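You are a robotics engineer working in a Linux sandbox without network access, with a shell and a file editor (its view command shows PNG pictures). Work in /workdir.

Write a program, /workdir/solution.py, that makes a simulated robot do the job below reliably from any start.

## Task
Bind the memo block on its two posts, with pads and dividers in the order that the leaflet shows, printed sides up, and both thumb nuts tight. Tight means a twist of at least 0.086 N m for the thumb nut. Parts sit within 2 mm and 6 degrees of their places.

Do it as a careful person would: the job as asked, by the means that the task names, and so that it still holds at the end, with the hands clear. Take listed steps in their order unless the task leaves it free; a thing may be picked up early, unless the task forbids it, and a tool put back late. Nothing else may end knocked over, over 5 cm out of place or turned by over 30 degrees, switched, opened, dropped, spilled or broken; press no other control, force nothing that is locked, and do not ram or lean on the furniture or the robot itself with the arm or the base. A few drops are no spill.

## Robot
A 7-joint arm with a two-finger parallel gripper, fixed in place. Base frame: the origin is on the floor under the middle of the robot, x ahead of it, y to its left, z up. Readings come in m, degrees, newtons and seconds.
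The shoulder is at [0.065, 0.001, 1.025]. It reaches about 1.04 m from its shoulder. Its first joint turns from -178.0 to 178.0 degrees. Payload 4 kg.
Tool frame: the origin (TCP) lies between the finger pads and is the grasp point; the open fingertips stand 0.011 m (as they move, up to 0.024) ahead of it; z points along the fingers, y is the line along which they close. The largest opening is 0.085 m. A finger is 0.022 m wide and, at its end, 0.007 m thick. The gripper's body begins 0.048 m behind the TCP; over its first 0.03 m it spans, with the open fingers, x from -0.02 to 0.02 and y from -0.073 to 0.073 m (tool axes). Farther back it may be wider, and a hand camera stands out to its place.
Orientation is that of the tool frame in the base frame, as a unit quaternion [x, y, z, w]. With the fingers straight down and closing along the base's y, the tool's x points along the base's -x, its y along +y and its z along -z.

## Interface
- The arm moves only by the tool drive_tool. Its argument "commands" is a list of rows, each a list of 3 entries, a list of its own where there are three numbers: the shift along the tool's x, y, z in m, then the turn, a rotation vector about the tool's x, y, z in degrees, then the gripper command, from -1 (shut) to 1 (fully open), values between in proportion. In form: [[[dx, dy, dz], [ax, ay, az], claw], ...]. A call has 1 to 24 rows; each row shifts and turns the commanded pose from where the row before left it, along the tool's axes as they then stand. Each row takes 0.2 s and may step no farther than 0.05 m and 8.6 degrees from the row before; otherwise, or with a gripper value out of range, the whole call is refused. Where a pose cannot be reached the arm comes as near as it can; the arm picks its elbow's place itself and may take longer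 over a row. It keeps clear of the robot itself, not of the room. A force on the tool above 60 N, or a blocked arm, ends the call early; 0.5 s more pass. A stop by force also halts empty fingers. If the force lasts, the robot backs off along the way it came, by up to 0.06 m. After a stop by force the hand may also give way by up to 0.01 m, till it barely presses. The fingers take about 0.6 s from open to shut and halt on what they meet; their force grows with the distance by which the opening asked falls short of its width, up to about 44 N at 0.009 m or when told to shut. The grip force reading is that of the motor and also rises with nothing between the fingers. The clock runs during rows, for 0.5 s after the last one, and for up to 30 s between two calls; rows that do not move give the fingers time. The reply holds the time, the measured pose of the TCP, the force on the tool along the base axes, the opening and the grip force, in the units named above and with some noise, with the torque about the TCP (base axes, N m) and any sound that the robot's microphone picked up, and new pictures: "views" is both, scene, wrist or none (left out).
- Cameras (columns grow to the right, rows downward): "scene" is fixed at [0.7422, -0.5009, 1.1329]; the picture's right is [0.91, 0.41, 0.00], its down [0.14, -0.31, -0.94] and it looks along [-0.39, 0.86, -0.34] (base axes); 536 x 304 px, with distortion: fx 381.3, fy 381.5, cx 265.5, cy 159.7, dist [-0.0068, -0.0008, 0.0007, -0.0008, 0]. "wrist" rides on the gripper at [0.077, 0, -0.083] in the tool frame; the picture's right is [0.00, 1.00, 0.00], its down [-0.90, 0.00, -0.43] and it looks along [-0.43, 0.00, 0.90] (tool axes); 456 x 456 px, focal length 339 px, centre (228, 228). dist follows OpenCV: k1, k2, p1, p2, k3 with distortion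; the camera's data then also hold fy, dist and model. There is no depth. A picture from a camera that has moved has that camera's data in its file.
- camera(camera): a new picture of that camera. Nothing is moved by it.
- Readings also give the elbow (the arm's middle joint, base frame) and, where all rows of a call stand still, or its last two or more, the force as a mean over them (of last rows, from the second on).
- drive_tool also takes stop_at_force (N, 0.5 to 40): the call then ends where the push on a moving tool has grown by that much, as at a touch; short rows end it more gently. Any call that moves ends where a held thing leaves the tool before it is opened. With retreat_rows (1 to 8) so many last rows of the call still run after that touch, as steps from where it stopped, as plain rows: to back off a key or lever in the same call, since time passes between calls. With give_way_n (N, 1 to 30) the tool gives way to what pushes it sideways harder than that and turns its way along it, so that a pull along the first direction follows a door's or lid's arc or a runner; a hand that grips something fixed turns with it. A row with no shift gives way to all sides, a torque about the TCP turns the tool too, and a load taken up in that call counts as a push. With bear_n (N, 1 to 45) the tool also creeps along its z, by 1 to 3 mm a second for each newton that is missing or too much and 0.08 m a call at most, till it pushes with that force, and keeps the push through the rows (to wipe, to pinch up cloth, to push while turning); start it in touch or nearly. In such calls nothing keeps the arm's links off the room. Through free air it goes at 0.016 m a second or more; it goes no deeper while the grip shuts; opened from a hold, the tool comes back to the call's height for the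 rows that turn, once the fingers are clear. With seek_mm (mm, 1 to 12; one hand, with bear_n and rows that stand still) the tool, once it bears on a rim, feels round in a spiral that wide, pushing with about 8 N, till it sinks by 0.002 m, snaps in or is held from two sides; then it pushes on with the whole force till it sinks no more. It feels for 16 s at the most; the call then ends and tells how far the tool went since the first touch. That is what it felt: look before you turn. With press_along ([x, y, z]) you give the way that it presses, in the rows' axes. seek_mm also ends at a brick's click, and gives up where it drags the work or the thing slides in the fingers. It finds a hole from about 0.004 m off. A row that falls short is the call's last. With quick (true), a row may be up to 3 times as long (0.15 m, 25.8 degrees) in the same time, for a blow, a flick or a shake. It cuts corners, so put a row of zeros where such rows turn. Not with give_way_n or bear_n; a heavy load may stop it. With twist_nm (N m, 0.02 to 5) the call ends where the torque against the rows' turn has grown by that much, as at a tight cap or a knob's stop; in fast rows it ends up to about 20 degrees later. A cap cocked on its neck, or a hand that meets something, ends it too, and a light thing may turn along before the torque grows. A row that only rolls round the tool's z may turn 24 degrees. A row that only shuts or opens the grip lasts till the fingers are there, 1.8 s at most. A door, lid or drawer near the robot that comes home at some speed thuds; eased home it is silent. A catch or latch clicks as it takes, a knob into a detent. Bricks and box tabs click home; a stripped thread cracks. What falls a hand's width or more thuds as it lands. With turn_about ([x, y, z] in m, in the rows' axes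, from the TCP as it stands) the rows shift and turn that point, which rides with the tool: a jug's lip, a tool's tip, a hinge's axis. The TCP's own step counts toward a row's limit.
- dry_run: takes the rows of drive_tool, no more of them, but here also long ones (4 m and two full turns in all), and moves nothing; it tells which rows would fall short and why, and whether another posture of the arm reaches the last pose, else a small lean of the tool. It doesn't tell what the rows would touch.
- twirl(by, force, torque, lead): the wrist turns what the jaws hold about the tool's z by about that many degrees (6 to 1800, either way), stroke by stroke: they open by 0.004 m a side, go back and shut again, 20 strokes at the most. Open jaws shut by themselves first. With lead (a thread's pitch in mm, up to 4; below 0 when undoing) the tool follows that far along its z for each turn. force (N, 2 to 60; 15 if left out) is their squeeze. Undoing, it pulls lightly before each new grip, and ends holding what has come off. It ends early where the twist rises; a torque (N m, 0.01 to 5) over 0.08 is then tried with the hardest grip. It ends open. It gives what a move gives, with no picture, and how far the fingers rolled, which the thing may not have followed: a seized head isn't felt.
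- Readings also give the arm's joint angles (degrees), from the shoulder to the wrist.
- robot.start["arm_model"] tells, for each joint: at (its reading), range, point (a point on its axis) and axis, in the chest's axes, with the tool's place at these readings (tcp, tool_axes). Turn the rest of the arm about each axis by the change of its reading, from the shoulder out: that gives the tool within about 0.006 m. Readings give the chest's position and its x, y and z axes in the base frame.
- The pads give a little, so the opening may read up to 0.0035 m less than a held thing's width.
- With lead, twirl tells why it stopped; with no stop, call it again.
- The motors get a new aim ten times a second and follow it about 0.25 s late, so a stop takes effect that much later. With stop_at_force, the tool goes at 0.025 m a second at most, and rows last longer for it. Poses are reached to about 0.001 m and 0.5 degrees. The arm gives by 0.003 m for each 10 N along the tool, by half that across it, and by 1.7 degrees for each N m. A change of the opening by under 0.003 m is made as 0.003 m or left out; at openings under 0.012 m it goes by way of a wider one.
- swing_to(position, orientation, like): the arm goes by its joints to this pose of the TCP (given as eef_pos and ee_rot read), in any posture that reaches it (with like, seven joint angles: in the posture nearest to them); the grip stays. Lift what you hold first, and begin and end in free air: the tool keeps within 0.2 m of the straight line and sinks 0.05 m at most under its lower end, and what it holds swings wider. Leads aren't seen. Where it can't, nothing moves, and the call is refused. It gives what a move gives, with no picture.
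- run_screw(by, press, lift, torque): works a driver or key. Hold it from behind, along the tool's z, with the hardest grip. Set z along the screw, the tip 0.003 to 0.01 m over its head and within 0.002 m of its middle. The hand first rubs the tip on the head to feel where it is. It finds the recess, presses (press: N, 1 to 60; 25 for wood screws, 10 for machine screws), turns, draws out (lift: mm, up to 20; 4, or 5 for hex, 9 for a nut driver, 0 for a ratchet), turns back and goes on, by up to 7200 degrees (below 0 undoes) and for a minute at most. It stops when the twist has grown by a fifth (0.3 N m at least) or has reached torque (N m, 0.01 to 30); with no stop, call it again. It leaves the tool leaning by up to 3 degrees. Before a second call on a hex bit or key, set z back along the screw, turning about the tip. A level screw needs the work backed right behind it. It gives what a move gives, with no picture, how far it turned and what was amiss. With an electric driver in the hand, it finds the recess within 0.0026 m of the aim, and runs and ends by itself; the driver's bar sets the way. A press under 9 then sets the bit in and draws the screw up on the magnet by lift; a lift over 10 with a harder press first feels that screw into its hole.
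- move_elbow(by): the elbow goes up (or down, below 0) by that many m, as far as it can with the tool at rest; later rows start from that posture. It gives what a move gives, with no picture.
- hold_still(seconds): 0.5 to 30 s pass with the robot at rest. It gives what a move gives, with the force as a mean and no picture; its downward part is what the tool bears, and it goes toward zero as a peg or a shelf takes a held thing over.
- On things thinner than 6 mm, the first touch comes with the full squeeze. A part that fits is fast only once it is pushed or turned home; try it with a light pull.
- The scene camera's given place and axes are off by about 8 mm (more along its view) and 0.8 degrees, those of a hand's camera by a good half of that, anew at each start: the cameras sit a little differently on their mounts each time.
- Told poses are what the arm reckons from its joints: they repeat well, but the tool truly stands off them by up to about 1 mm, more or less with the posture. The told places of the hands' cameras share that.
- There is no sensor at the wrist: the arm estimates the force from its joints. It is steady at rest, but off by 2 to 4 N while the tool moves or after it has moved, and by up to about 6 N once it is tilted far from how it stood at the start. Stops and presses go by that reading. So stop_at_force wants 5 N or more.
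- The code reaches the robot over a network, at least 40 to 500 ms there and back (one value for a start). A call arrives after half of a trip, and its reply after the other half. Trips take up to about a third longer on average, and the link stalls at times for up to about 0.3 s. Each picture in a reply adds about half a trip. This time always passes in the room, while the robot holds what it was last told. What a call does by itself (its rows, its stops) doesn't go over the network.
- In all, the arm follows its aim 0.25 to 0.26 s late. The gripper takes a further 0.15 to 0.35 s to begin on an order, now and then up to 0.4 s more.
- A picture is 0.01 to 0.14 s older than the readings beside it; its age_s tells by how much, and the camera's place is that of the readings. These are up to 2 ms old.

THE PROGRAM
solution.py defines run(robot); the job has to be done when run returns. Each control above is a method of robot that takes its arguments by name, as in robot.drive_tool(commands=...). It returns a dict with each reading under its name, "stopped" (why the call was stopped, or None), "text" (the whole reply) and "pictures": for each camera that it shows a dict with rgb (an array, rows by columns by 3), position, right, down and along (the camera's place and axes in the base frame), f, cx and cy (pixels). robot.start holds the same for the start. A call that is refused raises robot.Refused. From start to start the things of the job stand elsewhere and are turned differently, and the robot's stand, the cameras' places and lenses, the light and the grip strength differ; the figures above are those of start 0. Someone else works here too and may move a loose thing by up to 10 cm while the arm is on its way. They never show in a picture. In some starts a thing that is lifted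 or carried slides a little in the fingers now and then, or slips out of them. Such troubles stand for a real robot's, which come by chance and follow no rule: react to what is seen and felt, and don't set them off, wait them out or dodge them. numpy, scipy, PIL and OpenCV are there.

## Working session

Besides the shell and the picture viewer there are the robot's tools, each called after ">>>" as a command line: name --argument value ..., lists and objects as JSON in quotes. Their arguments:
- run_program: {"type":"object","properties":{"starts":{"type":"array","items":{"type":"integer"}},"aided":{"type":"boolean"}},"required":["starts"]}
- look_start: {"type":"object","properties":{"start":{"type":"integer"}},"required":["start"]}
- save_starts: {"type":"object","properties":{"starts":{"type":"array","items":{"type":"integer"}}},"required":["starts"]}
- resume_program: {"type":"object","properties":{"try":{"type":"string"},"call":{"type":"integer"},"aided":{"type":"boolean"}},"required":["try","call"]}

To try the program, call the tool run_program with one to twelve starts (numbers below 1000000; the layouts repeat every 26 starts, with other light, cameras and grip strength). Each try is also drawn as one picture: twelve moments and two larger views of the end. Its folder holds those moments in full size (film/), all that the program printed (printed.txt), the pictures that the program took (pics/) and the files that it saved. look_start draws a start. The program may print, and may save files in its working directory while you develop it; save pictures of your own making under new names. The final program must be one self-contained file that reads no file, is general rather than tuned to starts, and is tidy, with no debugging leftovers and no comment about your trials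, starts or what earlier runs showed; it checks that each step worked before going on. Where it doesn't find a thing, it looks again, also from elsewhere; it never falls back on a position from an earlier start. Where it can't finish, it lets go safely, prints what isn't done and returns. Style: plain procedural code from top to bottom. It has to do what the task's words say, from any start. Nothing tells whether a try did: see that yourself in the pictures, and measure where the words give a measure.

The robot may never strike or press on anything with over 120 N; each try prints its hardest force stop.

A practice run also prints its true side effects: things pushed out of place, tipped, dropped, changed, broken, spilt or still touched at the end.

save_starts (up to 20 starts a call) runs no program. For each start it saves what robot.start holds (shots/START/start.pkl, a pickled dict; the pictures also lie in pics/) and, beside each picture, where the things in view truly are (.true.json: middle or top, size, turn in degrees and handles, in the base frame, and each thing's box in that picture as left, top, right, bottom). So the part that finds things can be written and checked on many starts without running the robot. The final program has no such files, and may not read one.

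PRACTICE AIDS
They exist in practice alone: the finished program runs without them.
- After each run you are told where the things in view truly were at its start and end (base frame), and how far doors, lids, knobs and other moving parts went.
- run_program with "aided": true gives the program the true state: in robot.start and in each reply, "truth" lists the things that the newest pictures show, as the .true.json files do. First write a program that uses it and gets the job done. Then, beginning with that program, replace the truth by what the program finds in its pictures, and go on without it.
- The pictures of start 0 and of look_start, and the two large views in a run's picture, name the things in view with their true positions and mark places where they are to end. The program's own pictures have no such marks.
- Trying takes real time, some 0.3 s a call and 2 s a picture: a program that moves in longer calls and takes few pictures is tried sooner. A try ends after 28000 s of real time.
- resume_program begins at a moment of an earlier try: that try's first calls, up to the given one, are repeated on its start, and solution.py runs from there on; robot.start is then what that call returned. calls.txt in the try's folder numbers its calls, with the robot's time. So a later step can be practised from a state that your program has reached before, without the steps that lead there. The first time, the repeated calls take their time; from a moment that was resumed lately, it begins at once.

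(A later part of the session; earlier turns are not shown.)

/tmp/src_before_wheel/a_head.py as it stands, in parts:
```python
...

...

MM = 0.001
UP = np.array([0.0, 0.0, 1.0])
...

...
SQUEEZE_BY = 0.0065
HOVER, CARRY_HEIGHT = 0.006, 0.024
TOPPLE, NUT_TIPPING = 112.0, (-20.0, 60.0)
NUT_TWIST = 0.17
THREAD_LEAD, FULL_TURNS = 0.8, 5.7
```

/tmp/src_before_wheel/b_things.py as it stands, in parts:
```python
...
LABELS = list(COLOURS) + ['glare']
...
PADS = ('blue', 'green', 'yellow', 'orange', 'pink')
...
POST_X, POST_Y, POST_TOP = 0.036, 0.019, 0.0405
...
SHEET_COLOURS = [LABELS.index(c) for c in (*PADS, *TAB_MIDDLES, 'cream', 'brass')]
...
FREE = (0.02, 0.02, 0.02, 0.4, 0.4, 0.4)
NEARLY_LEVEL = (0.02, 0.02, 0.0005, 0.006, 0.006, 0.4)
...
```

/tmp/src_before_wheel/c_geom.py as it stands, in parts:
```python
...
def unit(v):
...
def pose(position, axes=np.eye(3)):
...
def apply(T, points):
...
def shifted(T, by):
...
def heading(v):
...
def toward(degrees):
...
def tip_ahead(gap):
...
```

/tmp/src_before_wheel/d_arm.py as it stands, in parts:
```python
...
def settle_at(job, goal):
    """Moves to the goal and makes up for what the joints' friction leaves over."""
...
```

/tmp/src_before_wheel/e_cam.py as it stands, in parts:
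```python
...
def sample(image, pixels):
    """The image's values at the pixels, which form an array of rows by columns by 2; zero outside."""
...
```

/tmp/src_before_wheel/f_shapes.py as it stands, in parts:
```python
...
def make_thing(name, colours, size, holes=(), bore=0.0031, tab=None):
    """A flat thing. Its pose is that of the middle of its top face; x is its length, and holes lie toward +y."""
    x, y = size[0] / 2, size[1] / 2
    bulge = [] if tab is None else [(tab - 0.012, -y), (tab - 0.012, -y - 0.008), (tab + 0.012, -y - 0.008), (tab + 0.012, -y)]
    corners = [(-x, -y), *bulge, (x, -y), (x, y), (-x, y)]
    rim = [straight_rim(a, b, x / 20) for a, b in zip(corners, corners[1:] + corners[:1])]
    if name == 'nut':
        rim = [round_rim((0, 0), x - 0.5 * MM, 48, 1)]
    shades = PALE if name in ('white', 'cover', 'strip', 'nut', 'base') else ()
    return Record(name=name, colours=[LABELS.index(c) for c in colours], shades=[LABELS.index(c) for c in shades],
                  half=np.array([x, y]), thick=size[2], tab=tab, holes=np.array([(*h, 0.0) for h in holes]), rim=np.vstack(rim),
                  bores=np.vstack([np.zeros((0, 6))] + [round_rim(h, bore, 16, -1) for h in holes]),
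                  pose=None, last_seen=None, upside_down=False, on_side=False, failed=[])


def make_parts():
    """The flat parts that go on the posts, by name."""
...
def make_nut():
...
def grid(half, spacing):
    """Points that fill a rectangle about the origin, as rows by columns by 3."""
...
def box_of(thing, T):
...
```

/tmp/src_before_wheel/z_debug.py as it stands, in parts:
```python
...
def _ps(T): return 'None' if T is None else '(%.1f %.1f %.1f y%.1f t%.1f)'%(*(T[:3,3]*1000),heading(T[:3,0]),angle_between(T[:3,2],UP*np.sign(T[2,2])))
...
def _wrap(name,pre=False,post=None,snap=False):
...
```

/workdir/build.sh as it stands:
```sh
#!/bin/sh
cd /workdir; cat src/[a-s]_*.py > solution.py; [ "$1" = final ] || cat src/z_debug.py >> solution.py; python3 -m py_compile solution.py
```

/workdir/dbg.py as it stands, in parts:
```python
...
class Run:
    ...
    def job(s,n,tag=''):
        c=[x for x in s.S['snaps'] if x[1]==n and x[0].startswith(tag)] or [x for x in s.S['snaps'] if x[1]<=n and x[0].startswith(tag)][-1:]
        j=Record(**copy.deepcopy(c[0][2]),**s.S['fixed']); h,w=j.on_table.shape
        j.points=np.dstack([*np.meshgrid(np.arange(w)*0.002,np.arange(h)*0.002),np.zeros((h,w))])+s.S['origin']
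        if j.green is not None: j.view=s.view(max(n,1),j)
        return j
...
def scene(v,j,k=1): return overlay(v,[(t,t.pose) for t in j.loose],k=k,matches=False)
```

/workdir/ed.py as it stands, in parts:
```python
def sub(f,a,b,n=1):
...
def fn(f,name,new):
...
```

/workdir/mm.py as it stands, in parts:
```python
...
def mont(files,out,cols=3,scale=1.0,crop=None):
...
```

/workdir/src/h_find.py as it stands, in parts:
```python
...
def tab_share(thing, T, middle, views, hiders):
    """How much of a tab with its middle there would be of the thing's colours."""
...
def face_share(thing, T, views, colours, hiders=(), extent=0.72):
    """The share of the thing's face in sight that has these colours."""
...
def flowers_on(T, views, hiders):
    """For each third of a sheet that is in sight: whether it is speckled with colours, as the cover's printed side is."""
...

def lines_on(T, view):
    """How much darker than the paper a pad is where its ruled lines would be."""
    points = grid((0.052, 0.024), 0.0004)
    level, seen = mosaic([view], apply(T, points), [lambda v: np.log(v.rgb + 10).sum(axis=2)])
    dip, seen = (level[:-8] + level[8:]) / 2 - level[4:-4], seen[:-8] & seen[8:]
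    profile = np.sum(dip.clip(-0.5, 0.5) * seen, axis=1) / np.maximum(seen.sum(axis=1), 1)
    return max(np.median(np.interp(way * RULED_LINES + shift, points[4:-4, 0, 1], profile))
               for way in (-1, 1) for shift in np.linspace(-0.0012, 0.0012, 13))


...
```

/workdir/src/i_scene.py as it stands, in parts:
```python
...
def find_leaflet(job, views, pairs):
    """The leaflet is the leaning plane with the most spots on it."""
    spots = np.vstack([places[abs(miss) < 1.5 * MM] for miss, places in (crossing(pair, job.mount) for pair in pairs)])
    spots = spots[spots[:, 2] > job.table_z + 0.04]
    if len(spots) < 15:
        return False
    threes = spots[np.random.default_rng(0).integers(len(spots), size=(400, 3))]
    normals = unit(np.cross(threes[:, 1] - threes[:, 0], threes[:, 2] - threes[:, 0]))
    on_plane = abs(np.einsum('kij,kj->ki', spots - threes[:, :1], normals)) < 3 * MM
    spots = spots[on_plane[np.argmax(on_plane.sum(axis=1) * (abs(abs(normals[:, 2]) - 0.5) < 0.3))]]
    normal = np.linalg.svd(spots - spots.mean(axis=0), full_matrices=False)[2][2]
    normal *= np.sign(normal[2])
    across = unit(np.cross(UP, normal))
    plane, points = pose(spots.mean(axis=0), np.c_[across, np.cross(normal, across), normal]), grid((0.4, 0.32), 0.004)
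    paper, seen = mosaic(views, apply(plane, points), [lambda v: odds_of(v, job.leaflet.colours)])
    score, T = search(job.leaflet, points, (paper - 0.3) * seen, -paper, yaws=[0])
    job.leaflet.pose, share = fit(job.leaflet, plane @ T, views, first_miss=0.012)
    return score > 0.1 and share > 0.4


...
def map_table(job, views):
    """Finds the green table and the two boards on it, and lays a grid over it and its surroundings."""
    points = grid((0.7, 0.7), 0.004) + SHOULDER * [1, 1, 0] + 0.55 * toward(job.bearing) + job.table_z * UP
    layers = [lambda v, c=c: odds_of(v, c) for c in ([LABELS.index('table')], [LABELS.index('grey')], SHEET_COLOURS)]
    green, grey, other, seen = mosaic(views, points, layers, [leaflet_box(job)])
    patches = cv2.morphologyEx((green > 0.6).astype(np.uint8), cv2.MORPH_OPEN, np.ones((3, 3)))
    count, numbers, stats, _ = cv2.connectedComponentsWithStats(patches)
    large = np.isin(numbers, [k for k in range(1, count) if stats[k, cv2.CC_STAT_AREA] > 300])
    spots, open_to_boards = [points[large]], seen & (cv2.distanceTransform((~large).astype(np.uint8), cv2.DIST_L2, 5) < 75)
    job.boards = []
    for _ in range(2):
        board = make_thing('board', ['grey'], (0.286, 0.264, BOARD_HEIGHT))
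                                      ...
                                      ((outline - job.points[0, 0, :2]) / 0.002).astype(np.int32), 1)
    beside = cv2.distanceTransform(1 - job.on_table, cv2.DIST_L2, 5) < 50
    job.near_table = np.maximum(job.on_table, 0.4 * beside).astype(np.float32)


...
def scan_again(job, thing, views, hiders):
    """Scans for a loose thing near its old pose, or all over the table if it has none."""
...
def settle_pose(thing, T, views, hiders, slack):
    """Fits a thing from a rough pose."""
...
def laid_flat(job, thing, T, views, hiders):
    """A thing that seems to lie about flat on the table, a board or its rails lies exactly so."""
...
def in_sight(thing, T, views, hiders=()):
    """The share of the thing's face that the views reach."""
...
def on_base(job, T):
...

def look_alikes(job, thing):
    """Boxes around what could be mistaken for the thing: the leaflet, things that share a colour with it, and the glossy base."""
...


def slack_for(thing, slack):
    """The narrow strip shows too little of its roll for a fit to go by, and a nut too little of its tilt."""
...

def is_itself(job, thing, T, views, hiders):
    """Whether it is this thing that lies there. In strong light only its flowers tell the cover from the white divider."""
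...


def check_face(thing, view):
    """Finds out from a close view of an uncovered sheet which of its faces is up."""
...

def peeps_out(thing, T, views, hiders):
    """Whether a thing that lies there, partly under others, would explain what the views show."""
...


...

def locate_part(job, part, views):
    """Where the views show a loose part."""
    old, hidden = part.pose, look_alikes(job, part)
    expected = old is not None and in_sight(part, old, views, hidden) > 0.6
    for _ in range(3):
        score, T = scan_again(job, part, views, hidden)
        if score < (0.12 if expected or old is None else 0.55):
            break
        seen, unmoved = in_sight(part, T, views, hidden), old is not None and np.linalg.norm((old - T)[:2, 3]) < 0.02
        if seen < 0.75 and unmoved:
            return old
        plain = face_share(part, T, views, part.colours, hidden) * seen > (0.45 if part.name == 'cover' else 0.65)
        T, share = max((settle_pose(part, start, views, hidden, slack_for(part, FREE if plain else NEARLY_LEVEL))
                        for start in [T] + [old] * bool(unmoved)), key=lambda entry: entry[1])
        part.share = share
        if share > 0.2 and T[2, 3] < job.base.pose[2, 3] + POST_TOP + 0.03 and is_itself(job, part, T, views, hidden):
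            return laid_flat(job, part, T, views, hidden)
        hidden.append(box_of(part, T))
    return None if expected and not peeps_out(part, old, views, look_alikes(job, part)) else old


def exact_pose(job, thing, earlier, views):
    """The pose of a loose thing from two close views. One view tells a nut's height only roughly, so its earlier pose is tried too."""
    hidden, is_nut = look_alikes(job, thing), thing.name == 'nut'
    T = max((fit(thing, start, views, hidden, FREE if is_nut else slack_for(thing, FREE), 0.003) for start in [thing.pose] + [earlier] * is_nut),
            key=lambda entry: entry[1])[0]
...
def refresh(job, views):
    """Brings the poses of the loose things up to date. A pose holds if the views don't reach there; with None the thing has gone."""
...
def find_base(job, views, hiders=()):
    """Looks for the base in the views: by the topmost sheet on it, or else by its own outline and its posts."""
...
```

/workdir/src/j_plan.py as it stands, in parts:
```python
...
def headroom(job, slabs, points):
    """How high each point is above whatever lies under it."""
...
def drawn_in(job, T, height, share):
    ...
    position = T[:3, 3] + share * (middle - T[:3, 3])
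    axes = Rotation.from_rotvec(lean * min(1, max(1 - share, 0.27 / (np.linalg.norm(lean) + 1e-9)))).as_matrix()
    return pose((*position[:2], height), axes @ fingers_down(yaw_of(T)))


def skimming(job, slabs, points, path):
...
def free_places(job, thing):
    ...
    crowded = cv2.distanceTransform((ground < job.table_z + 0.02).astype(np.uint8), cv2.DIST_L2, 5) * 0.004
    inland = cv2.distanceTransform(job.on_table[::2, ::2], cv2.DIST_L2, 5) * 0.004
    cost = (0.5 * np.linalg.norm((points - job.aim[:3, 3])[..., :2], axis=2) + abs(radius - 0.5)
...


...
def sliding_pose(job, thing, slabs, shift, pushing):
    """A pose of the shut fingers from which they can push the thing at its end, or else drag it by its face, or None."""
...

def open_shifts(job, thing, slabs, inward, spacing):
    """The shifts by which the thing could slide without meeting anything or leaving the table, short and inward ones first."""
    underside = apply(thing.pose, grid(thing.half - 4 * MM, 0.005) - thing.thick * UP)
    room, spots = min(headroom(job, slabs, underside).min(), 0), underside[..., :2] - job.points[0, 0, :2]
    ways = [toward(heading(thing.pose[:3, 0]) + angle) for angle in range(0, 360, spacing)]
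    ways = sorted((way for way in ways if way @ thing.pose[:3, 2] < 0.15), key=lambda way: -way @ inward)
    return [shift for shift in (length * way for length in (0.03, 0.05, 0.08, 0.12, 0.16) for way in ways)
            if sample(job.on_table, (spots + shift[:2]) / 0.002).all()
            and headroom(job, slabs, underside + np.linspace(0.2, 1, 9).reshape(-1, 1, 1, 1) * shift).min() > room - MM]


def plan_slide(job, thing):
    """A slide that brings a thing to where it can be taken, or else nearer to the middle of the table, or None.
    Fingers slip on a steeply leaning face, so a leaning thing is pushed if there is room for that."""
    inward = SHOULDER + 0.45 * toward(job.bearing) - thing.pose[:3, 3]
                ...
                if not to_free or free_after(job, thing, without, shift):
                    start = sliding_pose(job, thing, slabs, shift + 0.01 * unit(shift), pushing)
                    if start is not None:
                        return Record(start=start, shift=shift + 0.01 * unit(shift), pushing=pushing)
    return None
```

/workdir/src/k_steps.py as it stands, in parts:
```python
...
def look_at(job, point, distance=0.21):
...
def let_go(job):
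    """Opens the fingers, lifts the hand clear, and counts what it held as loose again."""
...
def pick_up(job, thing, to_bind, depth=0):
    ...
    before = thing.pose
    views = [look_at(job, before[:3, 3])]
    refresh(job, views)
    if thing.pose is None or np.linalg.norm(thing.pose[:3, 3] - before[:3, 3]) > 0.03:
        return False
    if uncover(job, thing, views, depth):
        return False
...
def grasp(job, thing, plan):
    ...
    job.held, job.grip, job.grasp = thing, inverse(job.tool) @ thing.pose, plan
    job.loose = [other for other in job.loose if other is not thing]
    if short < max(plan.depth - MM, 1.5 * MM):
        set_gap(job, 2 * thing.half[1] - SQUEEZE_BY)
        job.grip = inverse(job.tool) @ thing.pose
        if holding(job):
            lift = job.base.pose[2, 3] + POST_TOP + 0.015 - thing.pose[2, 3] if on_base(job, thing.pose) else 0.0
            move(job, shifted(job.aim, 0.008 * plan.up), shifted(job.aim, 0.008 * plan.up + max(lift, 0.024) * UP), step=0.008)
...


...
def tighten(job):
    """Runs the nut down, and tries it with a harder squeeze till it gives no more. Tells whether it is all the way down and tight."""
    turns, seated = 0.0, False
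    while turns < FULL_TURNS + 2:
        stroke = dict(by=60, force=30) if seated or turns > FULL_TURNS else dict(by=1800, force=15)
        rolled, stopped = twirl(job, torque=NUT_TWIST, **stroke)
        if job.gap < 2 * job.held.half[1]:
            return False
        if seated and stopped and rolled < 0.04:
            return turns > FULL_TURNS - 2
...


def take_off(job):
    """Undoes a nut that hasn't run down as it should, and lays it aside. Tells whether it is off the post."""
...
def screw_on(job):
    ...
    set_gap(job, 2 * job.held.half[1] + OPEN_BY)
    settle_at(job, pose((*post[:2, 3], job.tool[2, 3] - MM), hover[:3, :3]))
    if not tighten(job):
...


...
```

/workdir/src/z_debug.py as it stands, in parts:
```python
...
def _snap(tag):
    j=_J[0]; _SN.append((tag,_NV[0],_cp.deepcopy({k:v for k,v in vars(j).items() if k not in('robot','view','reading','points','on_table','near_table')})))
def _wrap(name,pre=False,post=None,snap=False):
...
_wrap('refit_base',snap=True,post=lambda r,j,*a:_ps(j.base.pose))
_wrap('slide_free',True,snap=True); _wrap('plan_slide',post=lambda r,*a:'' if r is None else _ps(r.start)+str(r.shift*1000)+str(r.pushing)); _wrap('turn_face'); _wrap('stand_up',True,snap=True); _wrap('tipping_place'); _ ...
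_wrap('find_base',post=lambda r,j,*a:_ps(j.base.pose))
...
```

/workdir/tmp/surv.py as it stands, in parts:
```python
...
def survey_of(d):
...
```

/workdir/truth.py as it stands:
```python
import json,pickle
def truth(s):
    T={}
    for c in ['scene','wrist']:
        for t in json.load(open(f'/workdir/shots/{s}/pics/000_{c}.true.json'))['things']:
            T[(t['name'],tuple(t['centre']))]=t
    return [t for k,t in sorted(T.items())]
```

```bash
cd /workdir; grep -E "twirl|tighten|refit_base" runs/039_start140/log.txt | tail -38 | cut -c1-150; grep -E "twirl|tighten" runs/044_start155/log.txt | tail -7| cut -c1-150;  grep -E "twirl|tighten" runs/044_start153/log.txt | tail -7| cut -c1-150
```

```text
  637 v86    refit_base  -> True (442.8 414.1 766.0 y-34.5 t0.0)
  687 v93    refit_base  -> True (442.3 414.3 766.0 y-34.5 t0.0)
  733 v100   refit_base  -> True (442.3 413.9 766.0 y-34.4 t0.0)
  769 v101  twirl None z828.5 910.0 [1.0, 2.3, 0.8] 
  830 v101  twirl None z827.2 900.0 [0.1, 1.4, -1.8] 
  901 v101  twirl the twist at the wrist rose to the torque asked for z827.2 284.0 [1.0, 2.4, -0.2] 
  948 v101  twirl None z827.4 60.0 [-0.4, 1.6, 0.1] 
  956 v101  twirl None z827.5 60.0 [0.8, 1.0, -0.1] 
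  971 v101  twirl None z827.8 60.0 [0.2, 1.4, 0.0] 
  988 v101  twirl None z827.9 60.0 [-1.5, 0.2, 0.2] 
 1002 v101  twirl None z828.0 60.0 [0.2, 2.3, 0.0] 
 1025 v101  twirl the twist at the wrist rose to the torque asked for z828.3 18.0 [1.4, 0.8, -1.1] 
 1044 v101  twirl None z828.8 60.0 [-0.3, 2.4, 0.1] 
 1067 v101  twirl the twist at the wrist rose to the torque asked for z828.7 48.0 [-0.3, 1.7, 0.7] 
 1089 v101  twirl the twist at the wrist rose to the torque asked for z829.0 41.0 [-0.3, 1.2, 0.2] 
 1104 v101  twirl the twist at the wrist rose to the torque asked for z829.1 44.0 [0.0, 1.0, -0.2] 
 1126 v101  twirl None z829.4 60.0 [0.5, 0.9, -0.8] 
 1149 v101  twirl None z829.4 60.0 [-0.8, 2.1, -1.1] 
 1172 v101  twirl the twist at the wrist rose to the torque asked for z829.2 40.0 [0.4, 2.0, 0.0] 
 1194 v101  twirl None z829.3 60.0 [1.1, 1.0, -0.4] 
 1209 v101  tighten -> True 
 1238 v105   refit_base  -> True (441.9 416.7 766.0 y-33.6 t0.0)
 1266 v106  twirl None z827.7 910.0 [1.8, 1.0, 1.1] 
 1328 v106  twirl None z826.7 900.0 [-0.3, 1.0, 0.7] 
 1398 v106  twirl the twist at the wrist rose to the torque asked for z825.6 318.0 [0.9, 1.6, -0.1] 
 1437 v106  twirl None z825.9 60.0 [1.4, 2.3, -0.7] 
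 1445 v106  twirl None z825.4 60.0 [0.6, 1.8, 0.2] 
 1481 v106  twirl None z825.7 60.0 [-0.6, 1.0, -1.6] 
 1496 v106  twirl None z826.2 60.0 [0.1, 1.0, -0.4] 
 1510 v106  twirl None z826.3 60.0 [-0.2, 2.5, 0.4] 
 1525 v106  twirl None z826.5 60.0 [-0.6, 1.4, -0.1] 
 1540 v106  twirl the twist at the wrist rose to the torque asked for z826.2 41.0 [0.6, 1.3, 0.4] 
 1561 v106  twirl None z826.2 60.0 [0.0, 1.7, 1.7] 
 1575 v106  twirl None z826.8 60.0 [0.7, 2.5, 1.5] 
 1597 v106  twirl None z827.0 60.0 [0.0, 2.0, -1.0] 
 1611 v106  twirl None z827.0 60.0 [0.5, 0.7, -1.0] 
 1633 v106  twirl None z827.3 60.0 [0.8, 2.3, 0.7] 
 1647 v106  tighten -> True 
 1230 v109  tighten -> True 
 1298 v114  twirl None z823.8 890.0 [0.0, 0.0, -1.5] 
 1360 v114  twirl None z823.3 720.0 [0.9, 0.6, -0.9] 
 1420 v114  twirl None z823.6 423.0 [0.8, 0.9, -0.4] 
 1482 v114  twirl the twist at the wrist rose to the torque asked for z823.6 32.0 [0.2, 0.3, -0.1] 
 1496 v114  twirl the twist at the wrist rose to the torque asked for z823.3 8.0 [0.6, 1.1, -0.5] 
 1508 v114  tighten -> True 
 1027 v110  twirl None z826.6 900.0 [0.0, 1.7, 0.8] 
 1088 v110  twirl None z825.0 900.0 [-1.2, 1.0, 1.4] 
 1158 v110  twirl the twist at the wrist rose to the torque asked for z824.3 310.0 [-0.9, 1.2, 0.4] 
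 1197 v110  twirl the twist at the wrist rose to the torque asked for z824.3 17.0 [-0.9, 1.4, 0.0] 
 1210 v110  twirl the twist at the wrist rose to the torque asked for z824.1 41.0 [-1.5, 0.6, 0.6] 
 1224 v110  twirl the twist at the wrist rose to the torque asked for z824.1 2.0 [-0.5, 1.7, 0.9] 
 1242 v110  tighten -> True 
```

```bash
cd /workdir; python3 - <<'P'
from ed import *
# ---- nut height
sub('k_steps.py','''    while turns < FULL_TURNS + 2:
''','''    while turns < FULL_TURNS + 2:
        tips = job.base.pose[2, 3] + POST_TOP - min(turns, 2.5) * THREAD_LEAD * MM
        lack = tips + tip_ahead(2 * job.held.half[1]) - job.tool[2, 3]
        if lack > MM:
            settle_at(job, shifted(job.tool, lack * UP))
''')
sub('k_steps.py','''    """Runs the nut down, and tries it with a harder squeeze till it gives no more. Tells whether it is all the way down and tight."""''',
'''    """Runs the nut down with the fingertips kept clear of the strip, and tries it with a harder squeeze till it gives no more.
    Tells whether it is all the way down and tight."""''')
sub('k_steps.py',"pose((*post[:2, 3], job.tool[2, 3] - MM), hover[:3, :3])","pose((*post[:2, 3], job.base.pose[2, 3] + POST_TOP + tip_ahead(2 * job.held.half[1])), hover[:3, :3])")
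# ---- a nut found on a post is undone, not pulled
sub('k_steps.py','''    job.loose = [other for other in job.loose if other is not thing]
    if short <''','''    job.loose = [other for other in job.loose if other is not thing]
    if thing.name == 'nut' and on_post(job, thing.pose):
        if not take_off(job):
            let_go(job)
        return False
    if short <''')
sub('i_scene.py','''def look_alikes(''','''def on_post(job, T):
    return any(np.linalg.norm((apply(job.base.pose, (x, POST_Y, 0)) - T[:3, 3])[:2]) < 0.006 for x in (-POST_X, POST_X))


def look_alikes(''')
sub('k_steps.py','''    views = [look_at(job, before[:3, 3])]
    refresh(job, views)
''','''    views = [look_at(job, before[:3, 3])]
    if thing.name == 'nut' and on_base(job, before):
        find_base(job, views)
    refresh(job, views)
''')
# ---- identity in strong light
fn('i_scene.py','is_itself','''
def bears_marks(part, T, views, hiders):
    """Whether the views show what tells the part from others: the white divider's tab, the cover's flowers, or else its colour."""
    if part.name == 'white':
        return max(tab_share(part, T, way * part.tab, views, hiders) for way in (1, -1)) > 0.4
    if part.name == 'cover':
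        return is_flowered(T, views, hiders)
    return face_share(part, T, views, part.colours, hiders) > 0.5


def may_be(job, part, T, views, hiders):
    """Whether it can be this part that lies there. In strong light any sheet may look white, so where another one is known to lie,
    or a close look has ruled the part out, its marks have to show."""
    if face_share(part, T, views, part.colours, hiders, 0.95) < 0.08 or part.name == 'white' and is_flowered(T, views, hiders):
        return False
    others = [other.pose for other in job.loose if other is not part and other.pose is not None and other.name not in ('nut', 'strip')]
    others += [job.base.pose] * (bool(job.stack) and on_base(job, T))
    taken = [other for other in others if part.name in ('white', 'cover') and abs(other[:3, 0] @ T[:3, 0]) > 0.97] + part.ruled_out
    return all(np.linalg.norm((other - T)[:2, 3]) > 0.025 for other in taken) or bears_marks(part, T, views, hiders)


def is_mistaken(thing, views):
    """Whether close views of an uncovered thing show that it is another sheet than it was taken for."""
    if thing.name not in PADS:
        return thing.name == 'white' and not bears_marks(thing, thing.pose, views, ())
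    own, *others = (face_share(thing, thing.pose, views[-1:], [LABELS.index(colour)]) for colour in (thing.name, *PADS))
    return max(others) > 2 * own + 0.1
''')
sub('h_find.py','''def lines_on(''','''def is_flowered(T, views, hiders):
    flowers = flowers_on(T, views, hiders)
    return len(flowers) > 1 and all(flowers)


def lines_on(''')
fn('i_scene.py','peeps_out','''
def may_be_hidden(part, T, views, hiders):
    """Whether a part that lies there, partly under others or washed out by the light, would explain what the views show."""
    own, covered, washed = (face_share(part, T, views, colours, hiders, 0.95)
                            for colours in (part.colours[:1], [*part.colours, *SHEET_COLOURS], [*part.colours, LABELS.index('glare')]))
    return 0.1 < own < 0.7 and covered > 0.85 or part.name in PADS and washed > 0.8
''')
fn('i_scene.py','locate_part','''
def locate_part(job, part, views):
    """Where the views show a loose part. For the white divider and the cover, a place where their marks show comes first."""
    old, hidden, unmarked = part.pose, look_alikes(job, part), []
    expected = old is not None and in_sight(part, old, views, hidden) > 0.6
    for _ in range(4):
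        score, T = scan_again(job, part, views, hidden)
        if score < (0.12 if expected or old is None else 0.55):
            break
        seen, unmoved = in_sight(part, T, views, hidden), old is not None and np.linalg.norm((old - T)[:2, 3]) < 0.02
        if seen < 0.75 and unmoved:
            return old
        plain = face_share(part, T, views, part.colours, hidden) * seen > (0.45 if part.name == 'cover' else 0.65)
        T, share = max((settle_pose(part, start, views, hidden, slack_for(part, FREE if plain else NEARLY_LEVEL))
                        for start in [T] + [old] * bool(unmoved)), key=lambda entry: entry[1])
        part.share = share
        if share > 0.2 and T[2, 3] < job.base.pose[2, 3] + POST_TOP + 0.03 and may_be(job, part, T, views, hidden):
            unmarked.append(laid_flat(job, part, T, views, hidden))
            if unmoved or part.name not in ('white', 'cover') or bears_marks(part, T, views, hidden):
                return unmarked[-1]
        hidden.append(box_of(part, T))
    if unmarked:
        return unmarked[0]
    return None if expected and not may_be_hidden(part, old, views, look_alikes(job, part)) else old
''')
sub('f_shapes.py',"on_side=False, failed=[])","on_side=False, failed=[], ruled_out=[])")
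sub('k_steps.py','''        return False
    check_face(thing, views[1])
''','''        return False
    if is_mistaken(thing, views):
        thing.pose, thing.ruled_out = None, [*thing.ruled_out, thing.pose]
        return False
    check_face(thing, views[1])
''')
sub('z_debug.py',"_wrap('is_itself',post=lambda r,j,t,T,*a:None if r else _ps(T))","_wrap('may_be',post=lambda r,j,t,T,*a:None if r else _ps(T)); _wrap('is_mistaken',post=lambda r,*a:'' if r else None)")
# ---- slides: short pushes, kept from the table's edge
fn('j_plan.py','open_shifts','''
def open_shifts(job, thing, slabs, inward, spacing):
    """The shifts by which the thing could slide without meeting anything or nearing the table's edge, short and inward ones first."""
    underside = apply(thing.pose, grid(thing.half - 4 * MM, 0.005) - thing.thick * UP)
    room, spots = min(headroom(job, slabs, underside).min(), 0), underside[..., :2] - job.points[0, 0, :2]
    margin = np.clip(sample(job.inland, spots / 0.002).min() - 0.003, 0.002, 0.04)
    ways = [toward(heading(thing.pose[:3, 0]) + angle) for angle in range(0, 360, spacing)]
    ways = sorted((way for way in ways if way @ thing.pose[:3, 2] < 0.15), key=lambda way: -way @ inward)
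    return [shift for shift in (length * way for length in (0.03, 0.05, 0.08, 0.12, 0.16) for way in ways)
            if sample(job.inland, (spots + shift[:2]) / 0.002).min() > margin
            and headroom(job, slabs, underside + np.linspace(0.2, 1, 9).reshape(-1, 1, 1, 1) * shift).min() > room - MM]
''')
sub('j_plan.py','''                    start = sliding_pose(job, thing, slabs, shift + 0.01 * unit(shift), pushing)
                    if start is not None:
                        return Record(start=start, shift=shift + 0.01 * unit(shift), pushing=pushing)''','''                    stroke = unit(shift) * min(np.linalg.norm(shift) + 0.01, LONGEST_PUSH if pushing else np.inf)
                    start = sliding_pose(job, thing, slabs, stroke, pushing)
                    if start is not None:
                        return Record(start=start, shift=stroke, pushing=pushing)''')
sub('j_plan.py','''    Fingers slip on a steeply leaning face, so a leaning thing is pushed if there is room for that."""''','''    Fingers slip on a steeply leaning face, so a leaning thing is pushed if there is room; it may veer, so only a bit at a time."""''')
sub('a_head.py','''HOVER, CARRY_HEIGHT = 0.006, 0.024
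''','''HOVER, CARRY_HEIGHT, LONGEST_PUSH = 0.006, 0.024, 0.06
''')
sub('a_head.py','''as_matrix()


# How''','''as_matrix()

# How''')
sub('j_plan.py',"inland = cv2.distanceTransform(job.on_table[::2, ::2], cv2.DIST_L2, 5) * 0.004","inland = job.inland[::2, ::2]")
sub('i_scene.py','''    beside = cv2.distanceTransform(1 - job.on_table''','''    job.inland = cv2.distanceTransform(job.on_table, cv2.DIST_L2, 5) * np.float32(0.002)
    beside = cv2.distanceTransform(1 - job.on_table''')
sub('z_debug.py',"'points','on_table','near_table')})))","'points','on_table','near_table','inland')})))")
s=open('dbg.py').read()
s=s.replace("        if j.green is not None: j.view","        j.inland=cv2.distanceTransform(j.on_table,cv2.DIST_L2,5)*np.float32(0.002)\n        for t in j.loose+j.stack+([j.held] if j.held else []): vars(t).setdefault('on_side',False); vars(t).setdefault('ruled_out',[])\n        if j.green is not None: j.view")
open('dbg.py','w').write(s)
P
cat resume.py; cat tmp/surv.py; grep -n "THREAD_LEAD" src/*.py | head
```

```text
"""python3 resume.py RUN VIEW [TAG] [MAXTHINGS] [extra.py]: solution.py := program that goes on from that view of that run (dev only)"""
from dbg import *
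import base64,zlib,subprocess
d,n=sys.argv[1],int(sys.argv[2]); tag=sys.argv[3] if len(sys.argv)>3 else ''; k=int(sys.argv[4]) if len(sys.argv)>4 else 99
r=Run(d); j=r.job(n,tag); del j.view; del j.points
for t in j.loose+j.stack+[j.held]*(j.held is not None):
    f=make_parts().get(t.name) or make_nut(); t.colours=f.colours
    for a,b in vars(f).items(): vars(t).setdefault(a,b)
subprocess.run('./build.sh'); blob=base64.b64encode(zlib.compress(pickle.dumps((j,r.S['origin'])))).decode()
open('solution.py','a').write(f'''
def _run(robot):
    import base64,zlib
    job,origin=_pk.loads(zlib.decompress(base64.b64decode({blob!r})))
    h,w=job.on_table.shape; job.points=np.dstack([*np.meshgrid(np.arange(w)*0.002,np.arange(h)*0.002),np.zeros((h,w))])+origin
    job.robot=robot; note(job,robot.start); _J[0]=job; look(job)
    if 'before' in globals(): before(job)
    if job.held is not None: set_down(job)
    things=[t for n in job.order+['nut'] for t in job.loose if t.name==n]
    for t in things[:{k}]:
        if not bind(job,t): print('NOT DONE',t.name); break
    travel(job, high_pose(job.bearing, 20), gap=FULL_GAP)
'''+(open(sys.argv[5]).read() if len(sys.argv)>5 else ''))
if 'clocks' in r.S: print(os.path.basename(r.d),'call',min((l.split() for l in open(r.d+'/calls.txt')),key=lambda l:abs(float(l[1])-r.S['clocks'][n-1])))
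import sys; sys.path.insert(0,'/workdir')
from dbg import *
RUNS=[os.path.basename(d) for d in sorted(glob.glob('/workdir/runs/032_*')+glob.glob('/workdir/runs/023_*')+glob.glob('/workdir/runs/021_*104')+glob.glob('/workdir/runs/021_*107'))]
def survey_of(d):
    r=Run(d); r.S.setdefault('gaps',[FULL_GAP]*400)
    tag,n,st=[x for x in r.S['snaps'] if x[0].startswith('pick_up')][0]
    j=r.job(n,tag); V=[r.view(k,j) for k in range(n-8,n-3)]
    old={id(t):t for t in j.loose}
    return r,j,V
src/a_head.py:30:THREAD_LEAD, FULL_TURNS = 0.8, 5.7
src/k_steps.py:412:    note(job, job.robot.twirl(lead=np.copysign(THREAD_LEAD, how['by']), **how))
src/k_steps.py:422:        tips = job.base.pose[2, 3] + POST_TOP - min(turns, 2.5) * THREAD_LEAD * MM
```

```bash
cd /workdir; ./build.sh; A=$(ls runs | grep -E "^044_"); B=$(ls runs | grep -E "^039_"); (timeout 570 python3 -u tmp/surv2.py $A > tmp/s0.out 2>&1 & timeout 570 python3 -u tmp/surv2.py $B > tmp/s1.out 2>&1; wait); cat tmp/s0.out tmp/s1.out
```

```text
044_start146 teal None | 
044_start147 
044_start148 white [10. 12.  1.] | 
044_start149 
044_start150 red None | 
044_start151 teal None | 
044_start152 
044_start153 
044_start154 white None | nut [ 248. -302.    1.] | 
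044_start155 
044_start156 
044_start157 green None | yellow [-238.  410.   10.] | pink None | cover [-571.  498.    9.] | 
039_start125 teal None | 
039_start131 
039_start132 
039_start133 
039_start136 
039_start139 
039_start140 
039_start141 
039_start142 
039_start143 strip ? | 
039_start144 
039_start145 
```

```bash
cd /workdir; python3 - <<'P'
import sys; sys.path.insert(0,'tmp')
from surv import *
r,j,V=survey_of('044_start154')
print([(t.name,None if t.pose is None else (t.pose[:3,3]*1000).round()) for t in j.loose if t.name in('nut','white','cover')])
j.loose=[*make_parts().values(),make_nut(),make_nut()]
refresh(j,V)
print([(t.name,t.on_side,getattr(t,'share',0),None if t.pose is None else (t.pose[:3,3]*1000).round()) for t in j.loose if t.name in('nut','white','cover')])
mm.mont([scene(v,j) for v in V[:3]],'tmp/m.png',3,1)
P
```

```text
[('white', None), ('cover', array([773.,  86., 757.])), ('nut', array([284., 218., 754.])), ('nut', array([532., -85., 754.]))]
[('white', False, 0.18666666666666668, None), ('cover', False, 0.9794520547945206, array([773.,  86., 757.])), ('nut', False, 1.0, array([284., 218., 754.])), ('nut', False, 1.0, array([532., -85., 754.]))]
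```

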